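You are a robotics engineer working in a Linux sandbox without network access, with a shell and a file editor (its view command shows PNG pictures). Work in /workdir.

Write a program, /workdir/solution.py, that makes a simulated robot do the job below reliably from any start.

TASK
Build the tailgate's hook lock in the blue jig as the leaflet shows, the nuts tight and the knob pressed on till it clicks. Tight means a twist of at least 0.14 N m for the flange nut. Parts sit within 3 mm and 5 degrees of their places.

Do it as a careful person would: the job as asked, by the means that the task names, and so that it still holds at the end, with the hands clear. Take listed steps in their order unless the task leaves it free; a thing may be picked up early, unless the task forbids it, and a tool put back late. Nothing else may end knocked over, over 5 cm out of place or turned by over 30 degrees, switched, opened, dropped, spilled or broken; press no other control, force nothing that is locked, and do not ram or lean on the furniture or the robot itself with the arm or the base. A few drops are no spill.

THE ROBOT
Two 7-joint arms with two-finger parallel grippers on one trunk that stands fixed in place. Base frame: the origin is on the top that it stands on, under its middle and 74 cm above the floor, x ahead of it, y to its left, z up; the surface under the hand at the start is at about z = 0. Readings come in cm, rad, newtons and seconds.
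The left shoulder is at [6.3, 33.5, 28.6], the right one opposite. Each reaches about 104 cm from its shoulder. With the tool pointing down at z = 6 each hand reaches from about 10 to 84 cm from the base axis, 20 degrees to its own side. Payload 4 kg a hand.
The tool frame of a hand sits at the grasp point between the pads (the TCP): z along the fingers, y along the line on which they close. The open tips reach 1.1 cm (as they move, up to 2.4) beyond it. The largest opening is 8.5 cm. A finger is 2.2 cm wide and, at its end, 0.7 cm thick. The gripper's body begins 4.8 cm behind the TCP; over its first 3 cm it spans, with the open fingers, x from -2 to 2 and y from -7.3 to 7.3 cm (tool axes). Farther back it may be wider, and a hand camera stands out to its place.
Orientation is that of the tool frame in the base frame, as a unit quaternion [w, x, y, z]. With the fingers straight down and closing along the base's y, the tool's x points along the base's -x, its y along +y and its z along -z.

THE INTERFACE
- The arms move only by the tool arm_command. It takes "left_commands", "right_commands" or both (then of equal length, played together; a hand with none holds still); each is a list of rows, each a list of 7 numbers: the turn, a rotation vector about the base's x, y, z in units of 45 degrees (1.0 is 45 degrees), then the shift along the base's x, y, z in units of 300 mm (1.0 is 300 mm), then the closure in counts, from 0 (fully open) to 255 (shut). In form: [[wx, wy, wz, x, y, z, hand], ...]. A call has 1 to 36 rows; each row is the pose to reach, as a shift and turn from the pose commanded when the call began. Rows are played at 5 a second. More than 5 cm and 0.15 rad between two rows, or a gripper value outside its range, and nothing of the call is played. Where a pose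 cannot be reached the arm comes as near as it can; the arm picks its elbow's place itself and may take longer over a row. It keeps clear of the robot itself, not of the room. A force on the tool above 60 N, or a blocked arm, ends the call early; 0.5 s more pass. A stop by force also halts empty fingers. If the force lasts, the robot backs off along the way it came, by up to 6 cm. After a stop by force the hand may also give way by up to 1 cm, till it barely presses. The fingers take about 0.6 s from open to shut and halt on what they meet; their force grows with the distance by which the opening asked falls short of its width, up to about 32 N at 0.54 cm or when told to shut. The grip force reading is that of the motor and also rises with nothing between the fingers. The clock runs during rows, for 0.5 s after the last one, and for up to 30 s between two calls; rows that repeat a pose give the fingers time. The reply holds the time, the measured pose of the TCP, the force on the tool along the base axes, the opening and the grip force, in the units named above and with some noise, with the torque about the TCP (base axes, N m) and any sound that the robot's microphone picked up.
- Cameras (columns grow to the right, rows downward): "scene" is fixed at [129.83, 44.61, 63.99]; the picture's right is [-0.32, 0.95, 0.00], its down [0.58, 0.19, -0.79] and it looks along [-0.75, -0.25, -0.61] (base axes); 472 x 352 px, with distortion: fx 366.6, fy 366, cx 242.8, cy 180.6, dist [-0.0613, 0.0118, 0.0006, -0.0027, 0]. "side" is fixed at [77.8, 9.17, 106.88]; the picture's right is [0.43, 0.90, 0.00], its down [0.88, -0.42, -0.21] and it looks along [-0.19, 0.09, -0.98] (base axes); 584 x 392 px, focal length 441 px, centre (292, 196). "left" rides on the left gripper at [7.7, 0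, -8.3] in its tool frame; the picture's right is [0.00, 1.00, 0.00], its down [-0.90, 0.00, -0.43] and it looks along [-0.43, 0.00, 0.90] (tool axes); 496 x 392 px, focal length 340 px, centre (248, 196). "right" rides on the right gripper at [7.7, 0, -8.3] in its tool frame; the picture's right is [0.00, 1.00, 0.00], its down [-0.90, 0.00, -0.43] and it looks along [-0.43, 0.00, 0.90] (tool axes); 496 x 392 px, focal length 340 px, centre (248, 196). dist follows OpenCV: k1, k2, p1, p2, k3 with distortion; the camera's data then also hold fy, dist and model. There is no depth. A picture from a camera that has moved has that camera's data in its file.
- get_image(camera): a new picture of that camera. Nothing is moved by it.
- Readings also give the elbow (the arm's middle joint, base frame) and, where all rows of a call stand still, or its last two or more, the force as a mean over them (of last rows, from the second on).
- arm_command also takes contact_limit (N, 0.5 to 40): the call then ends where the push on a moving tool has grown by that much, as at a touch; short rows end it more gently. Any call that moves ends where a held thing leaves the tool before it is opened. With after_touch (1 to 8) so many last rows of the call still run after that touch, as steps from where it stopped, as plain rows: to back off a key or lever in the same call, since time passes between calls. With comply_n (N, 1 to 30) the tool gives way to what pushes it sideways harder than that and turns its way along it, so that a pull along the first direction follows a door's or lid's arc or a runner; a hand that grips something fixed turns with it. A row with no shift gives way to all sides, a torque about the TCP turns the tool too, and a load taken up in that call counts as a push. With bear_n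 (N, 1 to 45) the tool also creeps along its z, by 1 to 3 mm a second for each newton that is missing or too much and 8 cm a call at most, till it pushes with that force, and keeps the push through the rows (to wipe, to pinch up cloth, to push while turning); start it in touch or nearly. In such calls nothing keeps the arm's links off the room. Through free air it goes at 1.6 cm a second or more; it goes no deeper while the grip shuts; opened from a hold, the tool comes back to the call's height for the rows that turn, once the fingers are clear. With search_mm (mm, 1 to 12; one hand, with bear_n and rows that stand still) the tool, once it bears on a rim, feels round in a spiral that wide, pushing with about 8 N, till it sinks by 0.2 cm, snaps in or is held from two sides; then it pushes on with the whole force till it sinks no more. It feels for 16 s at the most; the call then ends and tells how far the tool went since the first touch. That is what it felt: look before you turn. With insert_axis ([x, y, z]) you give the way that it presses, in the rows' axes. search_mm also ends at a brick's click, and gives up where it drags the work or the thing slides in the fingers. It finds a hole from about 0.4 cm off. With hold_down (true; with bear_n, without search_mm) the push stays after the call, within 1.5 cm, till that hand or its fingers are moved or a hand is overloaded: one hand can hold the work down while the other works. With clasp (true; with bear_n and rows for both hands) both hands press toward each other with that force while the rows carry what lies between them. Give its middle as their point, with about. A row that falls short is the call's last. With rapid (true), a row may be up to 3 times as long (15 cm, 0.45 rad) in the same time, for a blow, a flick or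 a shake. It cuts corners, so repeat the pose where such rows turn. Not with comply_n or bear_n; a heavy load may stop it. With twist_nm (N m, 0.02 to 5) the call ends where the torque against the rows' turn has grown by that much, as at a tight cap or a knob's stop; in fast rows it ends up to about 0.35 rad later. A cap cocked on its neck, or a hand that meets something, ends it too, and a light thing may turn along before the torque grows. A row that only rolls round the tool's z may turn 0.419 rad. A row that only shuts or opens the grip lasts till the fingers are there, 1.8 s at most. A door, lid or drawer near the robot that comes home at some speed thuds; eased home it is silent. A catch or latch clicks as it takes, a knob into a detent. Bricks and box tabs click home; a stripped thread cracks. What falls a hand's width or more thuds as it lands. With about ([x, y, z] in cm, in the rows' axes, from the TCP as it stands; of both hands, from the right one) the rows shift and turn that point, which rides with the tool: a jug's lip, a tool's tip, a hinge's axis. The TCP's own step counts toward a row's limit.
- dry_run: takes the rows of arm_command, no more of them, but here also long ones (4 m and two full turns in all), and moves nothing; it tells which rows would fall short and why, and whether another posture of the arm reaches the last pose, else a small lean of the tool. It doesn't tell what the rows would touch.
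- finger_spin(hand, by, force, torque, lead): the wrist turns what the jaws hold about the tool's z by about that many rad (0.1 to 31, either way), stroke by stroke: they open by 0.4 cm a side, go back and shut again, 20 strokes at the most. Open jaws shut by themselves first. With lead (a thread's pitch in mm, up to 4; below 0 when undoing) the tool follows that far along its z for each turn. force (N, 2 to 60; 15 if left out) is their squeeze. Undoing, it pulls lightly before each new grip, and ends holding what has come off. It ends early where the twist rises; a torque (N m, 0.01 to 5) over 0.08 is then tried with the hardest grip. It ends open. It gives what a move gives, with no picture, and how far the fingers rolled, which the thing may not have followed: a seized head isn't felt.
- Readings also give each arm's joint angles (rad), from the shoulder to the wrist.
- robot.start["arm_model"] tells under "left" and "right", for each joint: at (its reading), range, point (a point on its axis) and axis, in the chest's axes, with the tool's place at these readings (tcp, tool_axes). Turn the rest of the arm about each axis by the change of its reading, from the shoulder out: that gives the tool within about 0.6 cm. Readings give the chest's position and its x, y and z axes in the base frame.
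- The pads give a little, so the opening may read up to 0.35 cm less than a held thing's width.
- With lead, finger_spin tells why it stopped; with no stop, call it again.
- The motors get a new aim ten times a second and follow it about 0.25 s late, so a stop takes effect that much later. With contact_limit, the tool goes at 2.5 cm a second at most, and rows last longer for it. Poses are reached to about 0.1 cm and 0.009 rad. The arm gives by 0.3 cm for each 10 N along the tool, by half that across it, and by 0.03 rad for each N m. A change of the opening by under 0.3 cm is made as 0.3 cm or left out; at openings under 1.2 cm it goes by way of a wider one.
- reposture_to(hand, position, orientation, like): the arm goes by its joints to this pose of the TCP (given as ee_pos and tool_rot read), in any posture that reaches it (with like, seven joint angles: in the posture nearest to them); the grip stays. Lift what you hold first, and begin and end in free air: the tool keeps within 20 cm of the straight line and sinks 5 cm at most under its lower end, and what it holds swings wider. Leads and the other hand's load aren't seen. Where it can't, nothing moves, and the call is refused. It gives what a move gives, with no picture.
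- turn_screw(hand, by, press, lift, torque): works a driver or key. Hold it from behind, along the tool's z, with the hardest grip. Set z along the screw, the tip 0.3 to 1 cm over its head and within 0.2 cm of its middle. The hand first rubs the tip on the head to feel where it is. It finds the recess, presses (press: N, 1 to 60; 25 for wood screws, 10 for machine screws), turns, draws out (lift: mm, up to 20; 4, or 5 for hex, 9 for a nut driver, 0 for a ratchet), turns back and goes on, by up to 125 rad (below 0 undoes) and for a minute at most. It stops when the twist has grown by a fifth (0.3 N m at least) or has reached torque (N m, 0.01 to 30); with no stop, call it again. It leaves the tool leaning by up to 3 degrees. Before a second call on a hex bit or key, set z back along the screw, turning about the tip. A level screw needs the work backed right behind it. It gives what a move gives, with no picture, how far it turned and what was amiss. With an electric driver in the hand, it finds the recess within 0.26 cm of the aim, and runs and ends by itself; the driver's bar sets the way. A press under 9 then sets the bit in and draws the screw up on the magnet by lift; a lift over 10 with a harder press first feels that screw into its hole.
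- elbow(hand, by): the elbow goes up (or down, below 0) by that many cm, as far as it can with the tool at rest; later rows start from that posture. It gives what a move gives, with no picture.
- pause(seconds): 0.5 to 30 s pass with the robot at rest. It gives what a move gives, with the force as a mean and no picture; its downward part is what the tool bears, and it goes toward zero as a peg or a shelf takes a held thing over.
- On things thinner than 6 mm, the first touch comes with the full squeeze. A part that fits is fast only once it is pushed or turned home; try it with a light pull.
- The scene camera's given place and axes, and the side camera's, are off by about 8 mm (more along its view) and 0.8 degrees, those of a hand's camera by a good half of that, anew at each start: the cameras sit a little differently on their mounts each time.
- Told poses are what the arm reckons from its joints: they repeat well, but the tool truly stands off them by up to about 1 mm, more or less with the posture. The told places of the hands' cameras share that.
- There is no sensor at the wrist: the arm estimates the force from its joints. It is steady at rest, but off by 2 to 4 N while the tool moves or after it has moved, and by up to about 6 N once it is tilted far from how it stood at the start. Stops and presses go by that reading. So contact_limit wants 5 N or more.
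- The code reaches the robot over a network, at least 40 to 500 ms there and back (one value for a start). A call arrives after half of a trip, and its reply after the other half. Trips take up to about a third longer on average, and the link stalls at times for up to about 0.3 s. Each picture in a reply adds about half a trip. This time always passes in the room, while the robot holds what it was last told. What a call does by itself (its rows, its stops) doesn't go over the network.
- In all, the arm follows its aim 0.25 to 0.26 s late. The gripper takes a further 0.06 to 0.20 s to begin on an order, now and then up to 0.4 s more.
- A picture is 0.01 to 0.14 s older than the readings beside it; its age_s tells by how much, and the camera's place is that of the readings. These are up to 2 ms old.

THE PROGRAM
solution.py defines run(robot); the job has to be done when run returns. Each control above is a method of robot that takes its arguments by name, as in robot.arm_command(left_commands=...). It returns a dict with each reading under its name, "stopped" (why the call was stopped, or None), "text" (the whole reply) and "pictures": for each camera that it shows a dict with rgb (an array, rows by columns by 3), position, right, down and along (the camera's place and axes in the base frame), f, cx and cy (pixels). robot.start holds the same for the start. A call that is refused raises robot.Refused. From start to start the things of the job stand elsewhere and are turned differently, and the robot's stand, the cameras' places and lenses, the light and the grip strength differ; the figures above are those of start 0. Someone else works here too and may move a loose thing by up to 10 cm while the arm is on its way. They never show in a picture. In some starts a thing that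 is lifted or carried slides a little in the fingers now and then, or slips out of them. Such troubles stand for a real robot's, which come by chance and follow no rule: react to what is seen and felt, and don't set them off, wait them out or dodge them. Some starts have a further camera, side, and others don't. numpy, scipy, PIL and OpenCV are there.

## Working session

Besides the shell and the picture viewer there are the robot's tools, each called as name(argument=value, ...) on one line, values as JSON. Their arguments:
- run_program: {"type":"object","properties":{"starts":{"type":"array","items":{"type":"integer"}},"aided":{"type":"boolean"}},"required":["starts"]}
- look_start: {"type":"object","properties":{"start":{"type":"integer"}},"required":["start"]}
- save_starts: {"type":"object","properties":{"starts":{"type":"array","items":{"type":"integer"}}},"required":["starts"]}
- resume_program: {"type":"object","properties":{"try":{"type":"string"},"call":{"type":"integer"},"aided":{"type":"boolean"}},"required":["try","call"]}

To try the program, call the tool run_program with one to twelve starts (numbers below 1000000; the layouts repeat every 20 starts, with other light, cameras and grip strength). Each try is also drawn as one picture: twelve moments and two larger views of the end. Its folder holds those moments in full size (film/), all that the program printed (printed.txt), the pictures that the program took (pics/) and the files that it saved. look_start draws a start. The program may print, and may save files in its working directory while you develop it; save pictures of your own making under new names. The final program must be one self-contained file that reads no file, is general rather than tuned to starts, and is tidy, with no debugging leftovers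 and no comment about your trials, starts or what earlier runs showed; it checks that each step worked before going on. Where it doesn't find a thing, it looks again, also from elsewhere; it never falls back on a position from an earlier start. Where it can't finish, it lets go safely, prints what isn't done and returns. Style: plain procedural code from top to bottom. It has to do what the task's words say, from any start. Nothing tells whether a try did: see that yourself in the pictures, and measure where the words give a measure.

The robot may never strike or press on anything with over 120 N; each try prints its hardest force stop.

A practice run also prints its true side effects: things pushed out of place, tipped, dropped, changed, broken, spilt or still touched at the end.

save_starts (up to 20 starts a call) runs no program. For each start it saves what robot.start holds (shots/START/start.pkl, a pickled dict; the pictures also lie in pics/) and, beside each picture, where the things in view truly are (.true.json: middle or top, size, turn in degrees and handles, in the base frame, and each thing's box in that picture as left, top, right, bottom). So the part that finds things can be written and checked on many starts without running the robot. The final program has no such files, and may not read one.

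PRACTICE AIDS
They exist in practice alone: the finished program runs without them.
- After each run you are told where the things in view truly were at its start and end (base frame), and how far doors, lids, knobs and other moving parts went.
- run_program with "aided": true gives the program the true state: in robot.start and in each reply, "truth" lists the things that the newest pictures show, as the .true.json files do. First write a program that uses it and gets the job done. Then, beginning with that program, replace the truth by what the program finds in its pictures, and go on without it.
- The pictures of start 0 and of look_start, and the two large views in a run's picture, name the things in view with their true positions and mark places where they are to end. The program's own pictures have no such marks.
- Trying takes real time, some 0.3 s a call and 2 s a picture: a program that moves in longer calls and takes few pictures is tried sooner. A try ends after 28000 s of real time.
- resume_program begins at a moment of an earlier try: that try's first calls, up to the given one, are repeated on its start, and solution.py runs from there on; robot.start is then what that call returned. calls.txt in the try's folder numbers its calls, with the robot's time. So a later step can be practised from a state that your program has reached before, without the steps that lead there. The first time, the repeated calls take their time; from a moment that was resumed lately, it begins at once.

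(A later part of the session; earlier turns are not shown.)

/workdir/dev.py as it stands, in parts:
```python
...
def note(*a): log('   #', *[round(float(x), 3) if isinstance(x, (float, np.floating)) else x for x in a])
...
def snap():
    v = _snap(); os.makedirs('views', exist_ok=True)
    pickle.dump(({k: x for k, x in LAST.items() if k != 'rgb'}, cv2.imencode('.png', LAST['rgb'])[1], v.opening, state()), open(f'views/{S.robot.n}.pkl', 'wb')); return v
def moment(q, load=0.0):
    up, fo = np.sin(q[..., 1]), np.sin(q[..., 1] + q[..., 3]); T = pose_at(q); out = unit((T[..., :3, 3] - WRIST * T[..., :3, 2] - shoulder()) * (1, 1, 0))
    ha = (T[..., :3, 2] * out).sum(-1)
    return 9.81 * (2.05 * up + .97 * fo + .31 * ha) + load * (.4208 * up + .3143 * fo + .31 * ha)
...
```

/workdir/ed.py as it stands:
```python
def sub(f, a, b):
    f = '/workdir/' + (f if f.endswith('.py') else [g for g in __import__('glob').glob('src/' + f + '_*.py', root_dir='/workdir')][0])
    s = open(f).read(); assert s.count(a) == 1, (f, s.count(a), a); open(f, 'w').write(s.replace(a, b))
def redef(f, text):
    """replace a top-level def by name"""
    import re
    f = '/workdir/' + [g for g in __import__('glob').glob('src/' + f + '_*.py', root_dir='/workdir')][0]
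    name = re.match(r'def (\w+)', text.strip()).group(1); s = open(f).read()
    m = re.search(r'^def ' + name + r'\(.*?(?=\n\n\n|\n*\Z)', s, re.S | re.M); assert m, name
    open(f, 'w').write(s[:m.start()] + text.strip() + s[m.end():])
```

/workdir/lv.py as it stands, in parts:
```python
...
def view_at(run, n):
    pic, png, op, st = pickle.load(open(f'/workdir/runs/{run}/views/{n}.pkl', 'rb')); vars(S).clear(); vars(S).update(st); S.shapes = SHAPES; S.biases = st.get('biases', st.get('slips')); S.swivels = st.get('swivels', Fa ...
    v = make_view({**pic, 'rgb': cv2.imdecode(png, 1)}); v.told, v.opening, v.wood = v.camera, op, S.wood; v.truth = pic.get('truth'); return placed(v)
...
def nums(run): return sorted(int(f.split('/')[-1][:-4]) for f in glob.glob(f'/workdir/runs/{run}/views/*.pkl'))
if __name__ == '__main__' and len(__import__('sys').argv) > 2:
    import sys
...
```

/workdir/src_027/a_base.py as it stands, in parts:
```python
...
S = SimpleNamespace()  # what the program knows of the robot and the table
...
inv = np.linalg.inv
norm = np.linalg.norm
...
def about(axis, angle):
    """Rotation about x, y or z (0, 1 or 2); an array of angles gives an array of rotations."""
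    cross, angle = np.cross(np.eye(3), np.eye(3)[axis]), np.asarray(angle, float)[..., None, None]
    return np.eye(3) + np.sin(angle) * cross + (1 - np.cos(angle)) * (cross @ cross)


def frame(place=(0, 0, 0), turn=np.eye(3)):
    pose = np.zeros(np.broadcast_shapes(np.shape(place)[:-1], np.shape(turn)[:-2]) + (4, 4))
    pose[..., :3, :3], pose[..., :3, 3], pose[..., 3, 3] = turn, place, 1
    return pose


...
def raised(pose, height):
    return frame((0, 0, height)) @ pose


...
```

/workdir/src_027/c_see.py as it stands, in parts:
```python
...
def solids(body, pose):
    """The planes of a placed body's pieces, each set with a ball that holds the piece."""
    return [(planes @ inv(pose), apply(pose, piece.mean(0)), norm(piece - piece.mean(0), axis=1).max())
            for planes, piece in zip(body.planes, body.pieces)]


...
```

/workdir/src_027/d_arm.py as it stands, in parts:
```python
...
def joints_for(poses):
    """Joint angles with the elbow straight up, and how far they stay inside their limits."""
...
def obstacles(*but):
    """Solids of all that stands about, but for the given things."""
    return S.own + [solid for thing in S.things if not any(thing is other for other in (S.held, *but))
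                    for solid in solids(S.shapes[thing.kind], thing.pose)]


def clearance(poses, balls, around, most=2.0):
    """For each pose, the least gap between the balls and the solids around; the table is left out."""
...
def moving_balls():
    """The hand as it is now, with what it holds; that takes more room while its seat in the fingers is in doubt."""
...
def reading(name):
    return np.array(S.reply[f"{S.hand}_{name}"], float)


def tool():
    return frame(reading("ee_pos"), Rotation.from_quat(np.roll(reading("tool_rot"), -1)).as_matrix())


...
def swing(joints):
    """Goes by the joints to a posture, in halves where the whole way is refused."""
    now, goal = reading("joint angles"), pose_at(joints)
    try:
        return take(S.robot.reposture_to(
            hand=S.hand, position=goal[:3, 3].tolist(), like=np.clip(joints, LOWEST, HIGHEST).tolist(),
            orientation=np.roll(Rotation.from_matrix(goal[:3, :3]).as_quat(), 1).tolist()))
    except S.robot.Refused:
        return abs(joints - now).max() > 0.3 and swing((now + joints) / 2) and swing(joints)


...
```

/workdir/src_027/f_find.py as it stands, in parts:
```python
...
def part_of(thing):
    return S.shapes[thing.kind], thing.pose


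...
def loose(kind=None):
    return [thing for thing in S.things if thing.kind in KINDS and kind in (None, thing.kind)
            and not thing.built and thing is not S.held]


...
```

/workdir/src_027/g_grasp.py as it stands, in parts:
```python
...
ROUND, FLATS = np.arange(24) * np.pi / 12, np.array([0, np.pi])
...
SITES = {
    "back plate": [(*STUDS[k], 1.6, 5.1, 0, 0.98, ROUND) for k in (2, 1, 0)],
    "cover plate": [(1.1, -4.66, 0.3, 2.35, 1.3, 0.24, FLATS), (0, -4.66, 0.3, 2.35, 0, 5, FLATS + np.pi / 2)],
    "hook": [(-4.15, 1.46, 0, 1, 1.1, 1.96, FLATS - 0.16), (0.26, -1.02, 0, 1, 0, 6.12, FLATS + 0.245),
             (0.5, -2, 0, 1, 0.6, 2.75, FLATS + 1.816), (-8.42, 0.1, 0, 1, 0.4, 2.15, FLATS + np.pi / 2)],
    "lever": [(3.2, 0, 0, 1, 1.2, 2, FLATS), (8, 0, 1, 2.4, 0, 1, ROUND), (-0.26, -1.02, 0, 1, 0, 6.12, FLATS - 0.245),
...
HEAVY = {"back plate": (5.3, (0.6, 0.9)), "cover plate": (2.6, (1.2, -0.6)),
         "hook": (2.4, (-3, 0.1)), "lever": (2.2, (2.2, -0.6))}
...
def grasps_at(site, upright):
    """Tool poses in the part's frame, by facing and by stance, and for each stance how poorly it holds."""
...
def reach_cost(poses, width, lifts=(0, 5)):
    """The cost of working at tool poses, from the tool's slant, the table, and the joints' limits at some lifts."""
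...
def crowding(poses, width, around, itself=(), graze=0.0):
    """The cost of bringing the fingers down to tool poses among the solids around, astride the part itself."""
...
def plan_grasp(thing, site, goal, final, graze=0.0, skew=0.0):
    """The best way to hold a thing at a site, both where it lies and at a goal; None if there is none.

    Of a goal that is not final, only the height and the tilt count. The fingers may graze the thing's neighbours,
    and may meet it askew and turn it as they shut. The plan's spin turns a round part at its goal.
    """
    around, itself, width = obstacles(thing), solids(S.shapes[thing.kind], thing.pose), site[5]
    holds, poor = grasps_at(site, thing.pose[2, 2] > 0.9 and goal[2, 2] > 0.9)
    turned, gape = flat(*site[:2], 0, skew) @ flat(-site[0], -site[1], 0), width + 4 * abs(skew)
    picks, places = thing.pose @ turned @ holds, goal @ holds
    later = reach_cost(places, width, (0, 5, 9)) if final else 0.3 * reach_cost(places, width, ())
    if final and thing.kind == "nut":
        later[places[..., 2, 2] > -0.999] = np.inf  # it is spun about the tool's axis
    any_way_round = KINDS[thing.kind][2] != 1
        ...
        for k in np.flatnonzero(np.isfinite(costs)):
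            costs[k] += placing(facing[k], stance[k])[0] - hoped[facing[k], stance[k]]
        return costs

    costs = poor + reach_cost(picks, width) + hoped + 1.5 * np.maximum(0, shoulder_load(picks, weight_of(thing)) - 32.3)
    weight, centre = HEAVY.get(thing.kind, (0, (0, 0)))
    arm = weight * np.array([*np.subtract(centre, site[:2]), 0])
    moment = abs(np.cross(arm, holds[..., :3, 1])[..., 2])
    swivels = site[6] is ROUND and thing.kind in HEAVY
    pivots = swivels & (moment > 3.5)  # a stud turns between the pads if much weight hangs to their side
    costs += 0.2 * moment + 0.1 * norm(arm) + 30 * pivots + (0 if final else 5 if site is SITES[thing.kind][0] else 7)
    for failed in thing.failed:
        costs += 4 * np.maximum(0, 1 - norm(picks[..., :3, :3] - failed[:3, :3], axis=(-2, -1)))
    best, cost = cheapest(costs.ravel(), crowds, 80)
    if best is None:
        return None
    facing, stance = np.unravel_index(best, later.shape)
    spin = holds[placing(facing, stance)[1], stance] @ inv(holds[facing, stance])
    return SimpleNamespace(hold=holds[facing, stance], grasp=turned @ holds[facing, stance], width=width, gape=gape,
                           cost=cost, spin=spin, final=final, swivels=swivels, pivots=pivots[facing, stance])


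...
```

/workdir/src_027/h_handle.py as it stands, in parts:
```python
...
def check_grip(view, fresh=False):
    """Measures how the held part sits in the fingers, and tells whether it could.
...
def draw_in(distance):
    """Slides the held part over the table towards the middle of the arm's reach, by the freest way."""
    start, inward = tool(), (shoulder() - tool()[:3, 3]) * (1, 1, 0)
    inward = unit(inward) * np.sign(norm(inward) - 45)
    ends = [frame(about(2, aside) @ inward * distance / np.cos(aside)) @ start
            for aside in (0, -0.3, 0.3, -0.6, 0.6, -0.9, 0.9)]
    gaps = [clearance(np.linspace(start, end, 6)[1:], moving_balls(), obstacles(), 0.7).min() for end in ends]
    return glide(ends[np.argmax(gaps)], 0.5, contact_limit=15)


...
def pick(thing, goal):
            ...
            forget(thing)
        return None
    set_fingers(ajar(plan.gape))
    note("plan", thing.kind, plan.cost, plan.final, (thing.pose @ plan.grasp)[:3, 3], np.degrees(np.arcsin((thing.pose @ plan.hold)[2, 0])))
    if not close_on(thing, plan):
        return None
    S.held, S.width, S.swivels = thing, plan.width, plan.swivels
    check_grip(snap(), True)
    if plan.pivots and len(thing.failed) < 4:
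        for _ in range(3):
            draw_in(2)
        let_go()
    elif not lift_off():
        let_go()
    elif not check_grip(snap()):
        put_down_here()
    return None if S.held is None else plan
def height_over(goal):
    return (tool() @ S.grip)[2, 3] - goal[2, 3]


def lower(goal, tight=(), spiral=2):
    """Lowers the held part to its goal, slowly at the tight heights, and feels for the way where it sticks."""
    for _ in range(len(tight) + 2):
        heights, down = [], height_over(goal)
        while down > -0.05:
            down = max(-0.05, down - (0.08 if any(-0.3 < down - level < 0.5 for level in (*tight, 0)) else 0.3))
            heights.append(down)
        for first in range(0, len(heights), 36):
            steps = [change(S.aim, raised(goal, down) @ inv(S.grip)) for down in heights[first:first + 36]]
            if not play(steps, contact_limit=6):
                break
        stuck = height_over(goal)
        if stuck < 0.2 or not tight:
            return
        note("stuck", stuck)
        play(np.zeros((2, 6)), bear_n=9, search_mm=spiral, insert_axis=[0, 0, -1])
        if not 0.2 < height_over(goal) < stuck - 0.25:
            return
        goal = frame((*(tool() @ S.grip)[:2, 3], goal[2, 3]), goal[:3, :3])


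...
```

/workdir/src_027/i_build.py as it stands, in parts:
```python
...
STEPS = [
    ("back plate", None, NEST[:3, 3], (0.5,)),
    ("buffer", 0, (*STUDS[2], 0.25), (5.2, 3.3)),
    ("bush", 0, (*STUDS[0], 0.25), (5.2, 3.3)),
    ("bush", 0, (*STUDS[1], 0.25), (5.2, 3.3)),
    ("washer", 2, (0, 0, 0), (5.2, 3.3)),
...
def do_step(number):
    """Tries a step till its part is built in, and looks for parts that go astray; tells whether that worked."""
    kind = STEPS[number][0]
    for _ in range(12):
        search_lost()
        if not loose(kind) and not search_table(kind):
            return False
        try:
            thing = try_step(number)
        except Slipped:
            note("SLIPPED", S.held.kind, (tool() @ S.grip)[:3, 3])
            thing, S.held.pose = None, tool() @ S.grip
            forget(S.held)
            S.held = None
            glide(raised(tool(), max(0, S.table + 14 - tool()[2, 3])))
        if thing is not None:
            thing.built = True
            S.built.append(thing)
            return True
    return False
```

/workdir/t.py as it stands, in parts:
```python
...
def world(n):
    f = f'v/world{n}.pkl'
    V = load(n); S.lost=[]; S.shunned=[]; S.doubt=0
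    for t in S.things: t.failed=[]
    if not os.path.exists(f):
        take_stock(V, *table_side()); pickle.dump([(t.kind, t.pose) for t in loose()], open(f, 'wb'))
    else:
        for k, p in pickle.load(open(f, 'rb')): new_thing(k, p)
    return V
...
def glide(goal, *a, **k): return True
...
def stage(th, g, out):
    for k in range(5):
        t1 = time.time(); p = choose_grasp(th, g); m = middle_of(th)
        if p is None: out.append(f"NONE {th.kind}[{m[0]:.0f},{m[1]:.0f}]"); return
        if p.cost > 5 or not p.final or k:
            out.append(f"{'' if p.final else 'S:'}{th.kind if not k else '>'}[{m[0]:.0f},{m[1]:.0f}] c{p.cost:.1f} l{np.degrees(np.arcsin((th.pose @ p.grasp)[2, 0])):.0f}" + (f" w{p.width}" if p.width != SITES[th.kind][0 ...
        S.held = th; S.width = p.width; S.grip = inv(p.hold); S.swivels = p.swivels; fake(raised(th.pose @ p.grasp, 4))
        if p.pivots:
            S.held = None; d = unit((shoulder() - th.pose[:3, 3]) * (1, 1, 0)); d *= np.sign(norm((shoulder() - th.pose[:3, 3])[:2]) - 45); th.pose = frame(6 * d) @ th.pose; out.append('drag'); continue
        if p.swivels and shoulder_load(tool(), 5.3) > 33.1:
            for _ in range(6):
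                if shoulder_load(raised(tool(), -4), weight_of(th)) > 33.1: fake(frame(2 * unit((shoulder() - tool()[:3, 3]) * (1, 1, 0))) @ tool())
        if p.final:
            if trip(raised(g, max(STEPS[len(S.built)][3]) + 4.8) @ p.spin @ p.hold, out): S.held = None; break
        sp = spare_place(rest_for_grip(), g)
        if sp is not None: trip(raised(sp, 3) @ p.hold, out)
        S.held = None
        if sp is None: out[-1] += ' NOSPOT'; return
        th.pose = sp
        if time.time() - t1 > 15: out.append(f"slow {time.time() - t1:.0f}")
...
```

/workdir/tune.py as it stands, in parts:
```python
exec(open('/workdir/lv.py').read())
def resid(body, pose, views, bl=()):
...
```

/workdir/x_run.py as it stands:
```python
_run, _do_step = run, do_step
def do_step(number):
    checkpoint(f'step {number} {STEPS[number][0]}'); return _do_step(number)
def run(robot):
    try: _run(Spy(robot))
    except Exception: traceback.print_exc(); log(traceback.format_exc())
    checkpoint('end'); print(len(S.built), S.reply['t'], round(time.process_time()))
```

```bash
cd /workdir && cat > /tmp/e3.py <<'EOF'
exec(open('/workdir/ed.py').read())
sub('h', '''        if not 0.2 < height_over(goal) < stuck - 0.25:
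            return
        goal = frame((*(tool() @ S.grip)[:2, 3], goal[2, 3]), goal[:3, :3])
''', '''        long = S.held.kind in HEAVY  # the push may tip such a part in the fingers, and it jams unless it is levelled
        for view in [snap()] * 2 if long else []:
            check_grip(view)
        if not 0.2 < height_over(goal) < stuck - 0.25:
            return
        goal = frame((*(tool() @ S.grip)[:2, 3], goal[2, 3]), goal[:3, :3])
        if long:
            glide(raised(goal, height_over(goal)) @ inv(S.grip), 0.1)
''')
sub('g', '''    swivels = site[6] is ROUND and thing.kind in HEAVY
    pivots = swivels & (moment > 3.5)  # a stud turns between the pads if much weight hangs to their side
    costs += 0.2 * moment + 0.1 * norm(arm) + 30 * pivots + (0 if final else 5 if site is SITES[thing.kind][0] else 7)
    for failed in thing.failed:
        costs += 4 * np.maximum(0, 1 - norm(picks[..., :3, :3] - failed[:3, :3], axis=(-2, -1)))
''', '''    swivels, spare = site[6] is ROUND and thing.kind in HEAVY, site is not SITES[thing.kind][0]
    weak = np.where(swivels, moment > 3.5, spare and thing.kind in HEAVY)
    costs += 0.2 * moment + 0.1 * norm(arm) + 30 * weak + (0 if final else 5 + 2 * spare)
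    for failed in thing.failed:
        costs += 4 * np.maximum(0, 1 - norm(picks[..., :3, :3] - failed[:3, :3], axis=(-2, -1)))
    for lost in S.lost_holds:
        costs += np.maximum(0, 1.5 - 0.75 * norm(holds - lost, axis=(-2, -1)))
''')
sub('g', 'pivots=pivots[facing, stance]', 'weak=weak[facing, stance]')
sub('g', '''    and may meet it askew and turn it as they shut. The plan's spin turns a round part at its goal.
''', '''    and may meet it askew and turn it as they shut. The plan's spin turns a round part at its goal. A weak hold,
    out of which the part's weight would turn it, serves only to slide it over the table.
''')
sub('h', 'if plan.pivots and', 'if plan.weak and')
sub('h', '''    ends = [frame(about(2, aside) @ inward * distance / np.cos(aside)) @ start
            for aside in (0, -0.3, 0.3, -0.6, 0.6, -0.9, 0.9)]
    gaps = [clearance(np.linspace(start, end, 6)[1:], moving_balls(), obstacles(), 0.7).min() for end in ends]
    return glide(ends[np.argmax(gaps)], 0.5, contact_limit=15)
''', '''    asides = np.arange(-10, 11) * 0.3
    ends = [frame(about(2, aside) @ inward * distance / max(np.cos(aside), 0.6)) @ start for aside in asides]
    gaps = [clearance(np.linspace(start, end, 6)[1:], moving_balls(), obstacles(), 0.7).min() for end in ends]
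    return glide(ends[np.argmax(gaps - 0.01 * abs(asides) - 0.6 * (abs(asides) > 1))], 0.5, contact_limit=15)
''')
sub('i', '''    kind = STEPS[number][0]
    for _ in range(12):
''', '''    kind, S.lost_holds = STEPS[number][0], []
    for _ in range(12):
''')
sub('i', '''            thing, S.held.pose = None, tool() @ S.grip
''', '''            thing, S.held.pose = None, tool() @ S.grip
            S.lost_holds.append(inv(S.grip))
''')
sub('t.py', 'if p.pivots:', 'if p.weak:')
sub('t.py', 'S.lost=[];', 'S.lost=[]; S.lost_holds=[];')
EOF
python /tmp/e3.py && cat > x_exp.py <<'EOF'
_lower = lower
def lower(goal, tight=(), spiral=2):
    if tight and S.held.kind in ('hook', 'lever') and S.held.tries == 1:
        a = np.random.default_rng().uniform(0, 7); note('offset', a); goal = frame(0.15 * about(2, a)[0]) @ goal
    return _lower(goal, tight, spiral)
_do2 = do_step
def do_step(number): return number < 8 and _do2(number)
EOF
python build.py && python build.py dev.py x_run.py x_exp.py && N=8 python t.py 16 9
```

```text
undefined set() long [] lines 1939
16 5s S:lever[6,-21] c41.8 l-32 w1 | drag | S:>[8,-15] c40.5 l-16 w2.75 | drag | >[9,-10] c4.9 l-24
9 7s back plate[89,14] c5.5 l48 | S:lever[94,32] c10.1 l32 | >[57,3] c1.1 l0
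```

run_program(starts=[56,49,40,33])

```text
start 56: the program ran to its end; ended at 691 s after 339 calls; force stops 1, the hardest at 60 N; side effects: hl lever on the floor; picture: runs/028_start56/film.png
truly, at the start (base frame, cm): back plate middle [23.9, -7.4, 2.8], turned 9.0 degrees; lock hook middle [27.0, -27.7, 0.5], turned -74.0 degrees; lock lever middle [5.9, -20.9, 1.4], turned 169.0 degrees; link bar middle [59.2, -33.6, 0.4], turned 111.0 degrees; pivot bush middle [43.7, -33.4, 1.7], turned 125.0 degrees; thrust washer middle [49.0, -31.5, 1.4], turned 0.0 degrees; spacer collar middle [76.2, -20.4, 0.9], turned 59.0 degrees; link pin middle [72.5, -33.0, 3.9], turned 0.0 degrees; pivot bush middle [65.2, -23.7, 1.7], turned 41.0 degrees; thrust washer middle [55.0, -31.5, 1.4], turned 0.0 degrees; spacer collar middle [72.2, -28.4, 0.9], turned 169.0 degrees; link pin middle [78.0, -33.0, 3.9], turned 0.0 degrees; rubber buffer middle [85.5, -23.1, 1.7], turned -76.0 degrees; cover plate middle [80.5, -1.1, 1.2], turned 173.0 degrees; safety pin middle [88.0, -17.7, 0.8], turned 134.0 degrees; flange nut middle [66.1, -34.9, 0.7], turned 28.0 degrees
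truly, at the end (base frame, cm): back plate middle [50.8, -15.9, 3.8], turned 0.0 degrees; lock hook middle [27.0, -27.7, 0.5], turned -74.0 degrees; lock lever middle [-28.9, -35.8, -72.7], turned -54.0 degrees; link bar middle [59.2, -33.6, 0.4], turned 111.0 degrees; pivot bush middle [45.8, -15.8, 3.0], turned -52.0 degrees; thrust washer middle [54.2, -15.8, 1.5], turned 45.0 degrees; spacer collar middle [76.2, -20.4, 0.9], turned 59.0 degrees; link pin middle [72.5, -33.0, 3.9], turned 0.0 degrees; pivot bush middle [54.2, -15.8, 3.0], turned 63.0 degrees; thrust washer middle [45.8, -15.8, 1.5], turned -61.0 degrees; spacer collar middle [72.2, -28.4, 0.9], turned 169.0 degrees; link pin middle [78.0, -33.0, 3.9], turned 0.0 degrees; rubber buffer middle [49.9, -13.2, 3.0], turned 151.0 degrees; cover plate middle [80.5, -1.1, 1.2], turned 173.0 degrees; safety pin middle [88.0, -17.7, 0.8], turned 134.0 degrees; flange nut middle [66.1, -34.9, 0.7], turned 28.0 degrees
Not built in: lever, hook, link bar, link pin, link pin, collar, collar, cover plate, nut, nut, nut, safety pin, knob
6 690.9 91

start 49: the program ran to its end; ended at 605 s after 314 calls; force stops 0; side effects: none; picture: runs/028_start49/film.png
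truly, at the start (base frame, cm): back plate middle [88.7, 13.8, 2.8], turned -130.0 degrees; lock hook middle [74.9, 31.6, 0.5], turned 81.0 degrees; lock lever middle [94.3, 31.4, 1.4], turned -176.0 degrees; link bar middle [63.0, 34.6, 0.4], turned 148.0 degrees; pivot bush middle [32.4, 30.3, 1.7], turned 156.0 degrees; thrust washer middle [51.0, 31.5, 1.4], turned 180.0 degrees; spacer collar middle [39.9, 3.8, 0.9], turned 137.0 degrees; link pin middle [27.5, 33.0, 3.9], turned 180.0 degrees; pivot bush middle [51.7, 26.1, 1.7], turned -60.0 degrees; thrust washer middle [45.0, 31.5, 1.4], turned 180.0 degrees; spacer collar middle [12.3, 23.0, 0.9], turned -51.0 degrees; link pin middle [22.0, 33.0, 3.9], turned -180.0 degrees; rubber buffer middle [20.0, 22.7, 1.7], turned 100.0 degrees; cover plate middle [17.4, -2.3, 1.2], turned -65.0 degrees; safety pin middle [27.3, 25.1, 0.8], turned -83.0 degrees; flange nut middle [0.3, 23.1, 0.7], turned 58.0 degrees
truly, at the end (base frame, cm): back plate middle [49.2, 15.9, 3.8], turned -179.0 degrees; lock hook middle [58.1, 16.5, 2.2], turned -180.0 degrees; lock lever middle [42.4, 16.9, 3.1], turned -180.0 degrees; link bar middle [63.0, 34.6, 0.4], turned 148.0 degrees; pivot bush middle [45.9, 15.7, 3.0], turned -18.0 degrees; thrust washer middle [54.3, 15.8, 1.5], turned 1.0 degrees; spacer collar middle [39.9, 3.8, 0.9], turned 137.0 degrees; link pin middle [27.5, 33.0, 3.9], turned 180.0 degrees; pivot bush middle [54.3, 15.7, 3.0], turned 74.0 degrees; thrust washer middle [45.8, 15.7, 1.5], turned 105.0 degrees; spacer collar middle [12.3, 23.0, 0.9], turned -51.0 degrees; link pin middle [22.0, 33.0, 3.9], turned -180.0 degrees; rubber buffer middle [50.1, 13.1, 3.0], turned 47.0 degrees; cover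 plate middle [17.4, -2.3, 1.2], turned -65.0 degrees; safety pin middle [27.3, 25.1, 0.8], turned -83.0 degrees; flange nut middle [0.3, 23.1, 0.7], turned 58.0 degrees
Not built in: link bar, link pin, link pin, collar, collar, cover plate, nut, nut, nut, safety pin, knob
8 605.2 63

start 40: the program ran to its end; ended at 555 s after 281 calls; force stops 0; side effects: none; picture: runs/028_start40/film.png
truly, at the start (base frame, cm): back plate middle [82.4, -2.2, 2.8], turned 140.0 degrees; lock hook middle [88.6, 16.7, 0.5], turned -33.0 degrees; lock lever middle [84.0, 30.6, 1.4], turned 149.0 degrees; link bar middle [70.0, 22.5, 0.4], turned 111.0 degrees; pivot bush middle [36.1, 32.9, 1.7], turned 175.0 degrees; thrust washer middle [51.0, 31.5, 1.4], turned 180.0 degrees; spacer collar middle [39.8, 36.2, 0.9], turned -83.0 degrees; link pin middle [27.5, 33.0, 3.9], turned 180.0 degrees; pivot bush middle [41.4, 24.6, 1.7], turned 140.0 degrees; thrust washer middle [45.0, 31.5, 1.4], turned 180.0 degrees; spacer collar middle [8.2, 11.0, 0.9], turned 162.0 degrees; link pin middle [22.0, 33.0, 3.9], turned -180.0 degrees; rubber buffer middle [55.3, 4.6, 1.7], turned -59.0 degrees; cover plate middle [23.6, 16.3, 1.2], turned -176.0 degrees; safety pin middle [12.4, 20.2, 0.8], turned 0.0 degrees; flange nut middle [56.5, 26.0, 0.7], turned -85.0 degrees
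truly, at the end (base frame, cm): back plate middle [49.3, 15.8, 3.8], turned -180.0 degrees; lock hook middle [58.0, 16.3, 2.2], turned 180.0 degrees; lock lever middle [42.4, 17.0, 3.1], turned 179.0 degrees; link bar middle [70.0, 22.5, 0.4], turned 111.0 degrees; pivot bush middle [45.9, 15.6, 3.0], turned 166.0 degrees; thrust washer middle [54.3, 15.6, 1.5], turned -31.0 degrees; spacer collar middle [39.8, 36.2, 0.9], turned -83.0 degrees; link pin middle [27.5, 33.0, 3.9], turned 180.0 degrees; pivot bush middle [54.3, 15.6, 3.0], turned -51.0 degrees; thrust washer middle [45.9, 15.7, 1.5], turned -148.0 degrees; spacer collar middle [8.2, 11.0, 0.9], turned 162.0 degrees; link pin middle [22.0, 33.0, 3.9], turned -180.0 degrees; rubber buffer middle [50.0, 13.0, 3.0], turned -67.0 degrees; cover plate middle [23.6, 16.3, 1.2], turned -176.0 degrees; safety pin middle [12.4, 20.2, 0.8], turned 0.0 degrees; flange nut middle [56.5, 26.0, 0.7], turned -85.0 degrees
Not built in: link bar, link pin, link pin, collar, collar, cover plate, nut, nut, nut, safety pin, knob
8 555.4 38

start 33: the program ran to its end; ended at 486 s after 274 calls; force stops 0; side effects: none; picture: runs/028_start33/film.png
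truly, at the start (base frame, cm): back plate middle [17.5, -3.6, 2.8], turned 46.0 degrees; lock hook middle [13.7, -21.5, 0.5], turned 93.0 degrees; lock lever middle [28.4, -30.3, 1.4], turned -19.0 degrees; link bar middle [38.7, -5.7, 0.4], turned -138.0 degrees; pivot bush middle [42.3, -33.2, 1.7], turned 169.0 degrees; thrust washer middle [49.0, -32.0, 1.4], turned 9.0 degrees; spacer collar middle [89.9, -26.7, 0.9], turned 55.0 degrees; link pin middle [72.5, -33.0, 3.9], turned 0.0 degrees; pivot bush middle [76.2, -2.4, 1.7], turned -25.0 degrees; thrust washer middle [55.3, -31.8, 1.4], turned 2.0 degrees; spacer collar middle [74.4, -6.6, 0.9], turned 73.0 degrees; link pin middle [78.0, -33.0, 3.9], turned 0.0 degrees; rubber buffer middle [53.0, -2.9, 1.7], turned 139.0 degrees; cover plate middle [75.0, -15.0, 1.2], turned 4.0 degrees; safety pin middle [60.9, -33.4, 0.8], turned 37.0 degrees; flange nut middle [75.9, -38.1, 0.7], turned -20.0 degrees
truly, at the end (base frame, cm): back plate middle [50.7, -15.9, 3.8], turned 0.0 degrees; lock hook middle [41.9, -16.5, 2.2], turned 0.0 degrees; lock lever middle [57.6, -17.0, 3.1], turned 0.0 degrees; link bar middle [38.7, -5.7, 0.4], turned -138.0 degrees; pivot bush middle [45.7, -15.8, 3.0], turned -62.0 degrees; spacer collar middle [89.9, -26.7, 0.9], turned 55.0 degrees; link pin middle [72.5, -33.0, 3.9], turned 0.0 degrees; pivot bush middle [54.1, -15.7, 3.0], turned 2.0 degrees; thrust washer middle [45.7, -15.8, 1.5], turned 0.0 degrees; spacer collar middle [74.4, -6.6, 0.9], turned 73.0 degrees; link pin middle [78.0, -33.0, 3.9], turned 0.0 degrees; rubber buffer middle [50.0, -13.1, 3.0], turned 135.0 degrees; cover plate middle [75.0, -15.0, 1.2], turned 4.0 degrees; safety pin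 middle [60.9, -33.4, 0.8], turned 37.0 degrees; flange nut middle [75.9, -38.1, 0.7], turned -20.0 degrees; flange nut middle [69.2, -23.5, 0.7], turned 118.0 degrees
Not built in: link bar, link pin, link pin, collar, collar, cover plate, nut, nut, nut, safety pin, knob
8 485.4 66
```

```bash
cd /workdir && python sm.py 028 20; awk '/CHECKPOINT .* step 6/{p=1} p' runs/028_start56/log.txt | head -48 | sed -E 's/ w=\[[^]]*\]//; s/t=[0-9.]+ //' | cut -c1-230
```

```text
028_start33 | Not built in: link bar, link pin, link pin, collar, collar, cover plate, nut, nut, nut, safety pin, knob / 8 485.4 66 | plans 9 stuck 2 refused 0 slides 1 | missing ['nut'] 52[]closer(90,-27)->0.5 58[]closer(73,-33)->0.92
028_start40 | Not built in: link bar, link pin, link pin, collar, collar, cover plate, nut, nut, nut, safety pin, knob / 8 555.4 38 | plans 9 stuck 5 refused 0 slides 2 | 262[7hook]seat[0.073, -0.057, 2.78]
028_start49 | Not built in: link bar, link pin, link pin, collar, collar, cover plate, nut, nut, nut, safety pin, knob / 8 605.2 63 | plans 10 stuck 7 refused 0 slides 2 | 256[7hook]seat[0.06, 0.027, 2.465] 273[7hook]closer(58,16)->0.87 294[7hook]seat[0.073, -0.074, 2.799]
028_start56 | Not built in: lever, hook, link bar, link pin, link pin, collar, collar, cover plate, nut, nut, nut, safety pin, knob / 6 690.9 91 | plans 12 stuck 3 refused 0 slides 0 | 79[1buffer]review=0.01 241[6lever]SLIP[2, -20, 1] 260[6lever]SLIP[2, -21, 0] 293[6lever]!thud 294[6lever]!thud 332[6lever]closer(50,-14)->0.17
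CHECKPOINT 197 step 6 lever
198 arm_co 2r d=[0. 0. 0.] g=200  -> [54.22, -15.89, 5.31] F [-0.4, 0.1, 0.2] T [0.23, -0.04, -0.08] op 1.88 0.1  | 
199 arm_co 2r d=[-0.005 -0.039  5.987] g=200  -> [54.22, -15.91, 11.37] F [-1.1, 0.5, 0.3] T [-0.03, -0.23, -0.22] op 1.88 0.0  | 
200 repost   -> [7.23, -17.37, 12.98] F [0.3, -0.5, -1.2] T [0.02, 0.24, -0.29] op 1.88 0.2  | 
201 image right
202 arm_co 2r d=[-3.617  1.836 -0.024] g=200  -> [3.57, -15.52, 12.9] F [-0.7, 0.4, -0.7] T [0.0, -0.23, -0.25] op 1.88 0.2  | 
203 image right
   # review lever 0.968 [  9.154 -22.939  -0.037] True
   # plan lever 41.797 False [  1.536 -20.903   3.79 ] -32.0
204 arm_co 3r d=[-2.065 -5.373 -6.726] g=200  -> [1.49, -20.86, 6.19] F [0.2, 0.2, -0.4] T [0.05, 0.27, -0.01] op 1.88 0.1  | 
205 image right
206 arm_co 7r d=[ 0.014 -0.013 -2.416] g=200 {'contact_limit': 9} -> [1.51, -20.83, 3.74] F [0.1, -1.4, -1.4] T [0.19, 0.08, -0.12] op 1.88 0.1  | 
207 arm_co 2r d=[0. 0. 0.] g=254  -> [1.51, -20.83, 3.75] F [0.5, -1.1, -1.3] T [0.17, 0.19, -0.12] op 1.0 39.1  | 
208 image right
   # grip lever 0.962 [-0.058  0.    -0.004  0.001  0.006  0.003] 1.0
209 arm_co 7r d=[-3.214 -0.894 -0.017] g=254 {'contact_limit': 15} -> [-1.68, -21.75, 3.76] F [-0.1, -0.4, 0.3] T [0.31, 0.03, -0.04] op 1.0 38.6  | 
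210 arm_co 7r d=[3.116 1.212 0.007] g=254 {'contact_limit': 15} -> [1.45, -20.57, 3.73] F [1.3, -0.5, -0.9] T [-0.26, 0.08, -0.22] op 1.0 38.2  | 
211 arm_co 7r d=[-2.773 -1.844 -0.021] g=254 {'contact_limit': 15} -> [-1.31, -22.38, 3.74] F [-0.6, 0.2, -0.7] T [0.09, 0.04, -0.12] op 1.0 38.8  | 
212 arm_co 2r d=[0. 0. 0.] g=200  -> [-1.3, -22.38, 3.73] F [-0.6, 0.0, -0.7] T [0.07, -0.03, -0.13] op 1.84 0.0  | 
213 arm_co 2r d=[0.021 0.008 2.86 ] g=200  -> [-1.31, -22.34, 6.58] F [-0.2, 0.3, -2.0] T [-0.2, -0.04, -0.33] op 1.84 0.0  | 
214 arm_co 5r d=[5.143 7.296 3.951] g=200  -> [3.89, -15.1, 10.57] F [1.1, 0.1, -2.1] T [-0.29, 0.33, -0.55] op 1.84 0.0  | 
215 image right
216 arm_co 3r d=[ 3.876 -5.811 -0.022] g=200  -> [7.68, -20.98, 10.56] F [0.0, 0.9, -1.9] T [-0.19, 0.34, -0.26] op 1.8 0.0  | 
217 image right
   # review lever 0.951 [  6.26  -24.525  -0.05 ] True
   # plan lever 44.859 False [ -0.569 -22.256   3.627] -47.711
218 arm_co 4r d=[-8.284 -1.339 -4.544] g=200  -> [-0.65, -22.21, 5.93] F [0.3, -0.2, -0.7] T [0.23, 0.31, -0.23] op 1.8 0.0  | 
219 image right
220 arm_co 6r d=[ 0.024 -0.014 -2.347] g=200 {'contact_limit': 9} -> [-0.54, -22.27, 3.65] F [0.4, 0.7, -0.9] T [0.0, 0.24, -0.1] op 1.8 0.0  | 
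221 arm_co 2r d=[0. 0. 0.] g=254  -> [-0.56, -22.28, 3.66] F [0.5, 0.3, -1.1] T [0.04, 0.26, -0.14] op 1.0 38.2  | 
222 image right
   # grip lever 0.883 [-0.073  0.013 -0.017  0.004 -0.008  0.001] 1.0
223 arm_co 4r d=[-1.044  1.692  0.018] g=254 {'contact_limit': 15} -> [-1.58, -20.53, 3.66] F [0.0, 0.4, -2.0] T [-0.07, 0.17, -0.29] op 1.0 38.7  | 
224 arm_co 5r d=[-1.022  1.74   0.   ] g=254 {'contact_limit': 15} -> [-2.56, -18.81, 3.66] F [-0.6, 0.0, -1.4] T [-0.14, 0.02, -0.31] op 1.0 38.6  | 
225 arm_co 7r d=[-3.15   0.418  0.   ] g=254 {'contact_limit': 15} -> [-5.79, -18.38, 3.63] F [0.0, 1.7, -1.4] T [-0.03, 0.2, -0.04] op 1.0 38.8  | 
226 arm_co 2r d=[0. 0. 0.] g=200  -> [-5.78, -18.38, 3.63] F [-0.3, 1.8, -1.4] T [-0.01, 0.11, -0.05] op 1.8 0.1  | 
227 arm_co 2r d=[-0.012  0.009  2.724] g=200  -> [-5.78, -18.37, 6.39] F [0.0, 0.3, -1.6] T [-0.01, 0.11, -0.56] op 1.8 0.1  | 
228 arm_co 2r d=[0. 0. 0.] g=148  -> [-5.78, -18.37, 6.39] F [0.1, 0.3, -1.5] T [-0.02, 0.13, -0.58] op 3.6 0.0  | 
229 arm_co 4r d=[ 0.     0.005 10.01 ] g=148  -> [-5.76, -18.38, 16.39] F [0.2, 0.5, -3.0] T [-0.2, 0.48, -0.34] op 3.6 0.0  | 
230 repost   -> [5.19, -10.98, 16.38] F [-1.3, -0.3, -0.4] T [-0.12, -0.3, -0.05] op 3.6 0.0  | 
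231 arm_co 1r d=[-0.025  0.007 -2.261] g=148  -> [5.17, -10.99, 14.14] F [1.2, -0.6, -0.1] T [0.11, 0.07, -0.18] op 3.6 0.0  | 
232 image right
233 arm_co 2r d=[ 2.096 -4.885 -1.72 ] g=148  -> [7.19, -15.91, 12.44] F [-1.2, -0.8, -1.6] T [0.08, 0.07, -0.11] op 3.6 0.1  | 
234 image right
   # review lever 0.955 [  1.045 -20.669  -0.08 ] True
   # plan lever 45.705 False [  2.197 -18.288   2.847] -24.206
235 repost   -> [2.22, -18.28, 9.1] F [1.2, -0.1, -0.3] T [0.22, 0.23, -0.13] op 3.6 0.1  | 
236 arm_co 2r d=[-0.023 -0.008 -3.001] g=148  -> [2.17, -18.35, 6.1] F [0.8, -0.4, 0.2] T [0.18, 0.07, -0.07] op 3.6 0.1  | 
```

```bash
cd /workdir && cat > /tmp/q.py <<'EOF'
exec(open('/workdir/lv.py').read().split("if __name__")[0])
v = view_at('028_start56', 208); start = tool(); print(start, reading('joint angles'))
for a in range(0, 360, 30):
    end = frame(3 * about(2, np.radians(a))[:, 0]) @ start; L = np.linspace(start, end, 6)
    print(a, clearance(L, moving_balls(), obstacles(), 2).round(1), joints_for(L)[1].round(2))
S.held = None; th = loose('lever')[0]; S.lost_holds = []; th.failed = []
site = SITES['lever'][1]; holds, poor = grasps_at(site, True); picks = th.pose @ holds; c = poor + reach_cost(picks, 1)
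weight, centre = HEAVY['lever']; arm = weight * np.array([*np.subtract(centre, site[:2]), 0]); moment = abs(np.cross(arm, holds[..., :3, 1])[..., 2])
for f in range(24):
    ok = np.flatnonzero(np.isfinite(c[f]))
    if len(ok):
        cr = crowding(picks[f, ok], 1, obstacles(th), solids(*part_of(th))); print(f, moment[f, 0].round(1), len(ok), np.isfinite(cr).sum(), (c[f, ok] + cr).min().round(1), joints_for(picks[f, ok])[1].max().round(2))
EOF
python /tmp/q.py; grep -E "plan lever|grip lever|down" runs/024_start36/log.txt | head -8;  grep -E "plan lever" runs/*start16/log.txt | head; awk '$1==236{p=1} $1==296{p=0} p' runs/028_start56/log.txt | grep -E "plan|SLIP|60 N|thud|contact_limit': 15|review" | sed -E 's/ w=\[[^]]*\]//; s/t=[0-9.]+ //; s/T \[[^]]*\] //' | cut -c1-250
```

```text
[[  0.382   0.893  -0.24    1.51 ]
 [  0.757  -0.451  -0.472 -20.83 ]
 [ -0.53   -0.001  -0.848   3.75 ]
 [  0.      0.      0.      1.   ]] [ 1.368  0.682 -0.117  2.443 -0.236  0.557 -0.141]
0 [1 1 1 1 1 1] [0.24 0.26 0.27 0.28 0.29 0.3 ]
30 [1 0 0 0 0 0] [0.24 0.26 0.27 0.29 0.31 0.32]
60 [1 0 0 0 0 0] [0.24 0.25 0.26 0.26 0.27 0.28]
90 [1 0 0 0 0 0] [0.24 0.24 0.23 0.23 0.23 0.23]
120 [1 0 0 0 0 0] [0.24 0.23 0.21 0.2  0.19 0.18]
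150 [1 0 0 0 0 0] [0.24 0.22 0.2  0.18 0.16 0.14]
180 [1 1 1 1 0 0] [0.24 0.22 0.19 0.17 0.15 0.13]
210 [1 1 1 1 1 1] [0.24 0.22 0.19 0.16 0.12 0.09]
240 [1 1 2 2 1 1] [ 0.24  0.2   0.15  0.1   0.04 -0.01]
270 [1 1 2 2 1 1] [ 0.24  0.2   0.14  0.08  0.02 -0.03]
300 [1 1 2 2 2 2] [0.24 0.21 0.16 0.12 0.07 0.03]
330 [1 1 1 2 2 2] [0.24 0.23 0.21 0.19 0.17 0.15]
12 12.8 11 0 inf 0.35
13 12.7 23 4 4.1 0.63
14 11.7 34 8 3.3 0.91
15 10.0 46 13 2.9 0.75
16 7.5 58 18 2.6 0.54
17 4.6 58 5 2.3 0.35
18 1.3 58 0 inf 0.16
   # plan lever 3.513 False [  1.51  -20.947   3.765] -32.0
   # grip lever 0.962 [-0.082 -0.004  0.054  0.004  0.005  0.007] 0.99
   # grip lever 0.987 [-0.001 -0.002 -0.    -0.001  0.001 -0.   ] 0.99
   # grip lever 0.957 [ 0.002  0.002 -0.012 -0.001 -0.003 -0.001] 0.99
   # down 0.083 [29.    -6.    -0.094]
   # plan lever 0.755 True [31.772 -4.395  2.544] -0.174
   # grip lever 0.929 [-0.001 -0.01  -0.025  0.002  0.003  0.001] 2.0
   # grip lever 0.914 [ 0.006  0.001 -0.009 -0.    -0.001 -0.   ] 2.0
241 arm_co 7r d=[3.376 0.105 0.142] g=254 {'contact_limit': 15} -> [3.11, -18.14, 3.6] F [2.0, 0.1, 3.1] op 0.0 29.9 stopped in row 4: TOUCH | 
   # SLIPPED lever [  1.979 -20.473   0.518]
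   # review lever 0.966 [  1.509 -20.769  -0.048] True
   # plan lever 43.674 False [  2.64  -18.389   2.888] -24.0
260 arm_co 7r d=[3.351 0.074 0.154] g=254 {'contact_limit': 15} -> [3.5, -18.25, 3.61] F [0.6, 1.2, 4.1] op 0.0 30.2 stopped in row 4: the force on the tool passed its limit at 60 N (the readings are from after the stop) | 
   # SLIPPED lever [  2.332 -20.665   0.491]
   # review lever 0.967 [  1.751 -21.402  -0.075] True
   # plan lever 43.909 False [ -5.084 -19.176   3.614] -48.0
280 arm_co 7r d=[-3.164 -0.008  0.012] g=254 {'contact_limit': 15} -> [-8.18, -19.16, 3.63] F [-0.8, 0.9, -2.2] op 1.0 39.4  | 
281 arm_co 7r d=[-3.179 -0.391  0.   ] g=254 {'contact_limit': 15} -> [-11.29, -19.57, 3.63] F [-0.2, 1.9, -1.7] op 1.0 38.4  | 
282 arm_co 7r d=[-3.068 -0.766  0.   ] g=254 {'contact_limit': 15} -> [-14.44, -20.4, 3.6] F [1.1, 0.8, -2.7] op 1.0 38.6  | 
   # plan lever 52.368 False [-14.435 -20.388   3.797] -56.241
290 arm_co 7r d=[-0.091 -3.321  0.023] g=254 {'contact_limit': 15} -> [-14.51, -23.68, 3.85] F [-0.6, 0.8, -2.3] op 1.0 38.8  | 
291 arm_co 4r d=[-1.799  0.836  0.007] g=254 {'contact_limit': 15} -> [-16.36, -22.87, 3.87] F [1.1, -0.7, -2.2] op 1.0 39.0  | 
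292 arm_co 7r d=[-2.882 -1.483  0.014] g=254 {'contact_limit': 15} -> [-19.24, -24.37, 3.85] F [0.7, -1.0, -2.9] op 1.0 38.8  | 
293 arm_co 2r d=[0. 0. 0.] g=200  -> [-19.25, -24.36, 3.91] F [0.2, -0.5, -3.1] op 1.8 0.0  | heard: thud
294 arm_co 2r d=[-0.016 -0.008  2.351] g=200  -> [-19.26, -24.3, 6.21] F [0.5, 0.6, -3.3] op 1.8 0.0  | heard: thud
```

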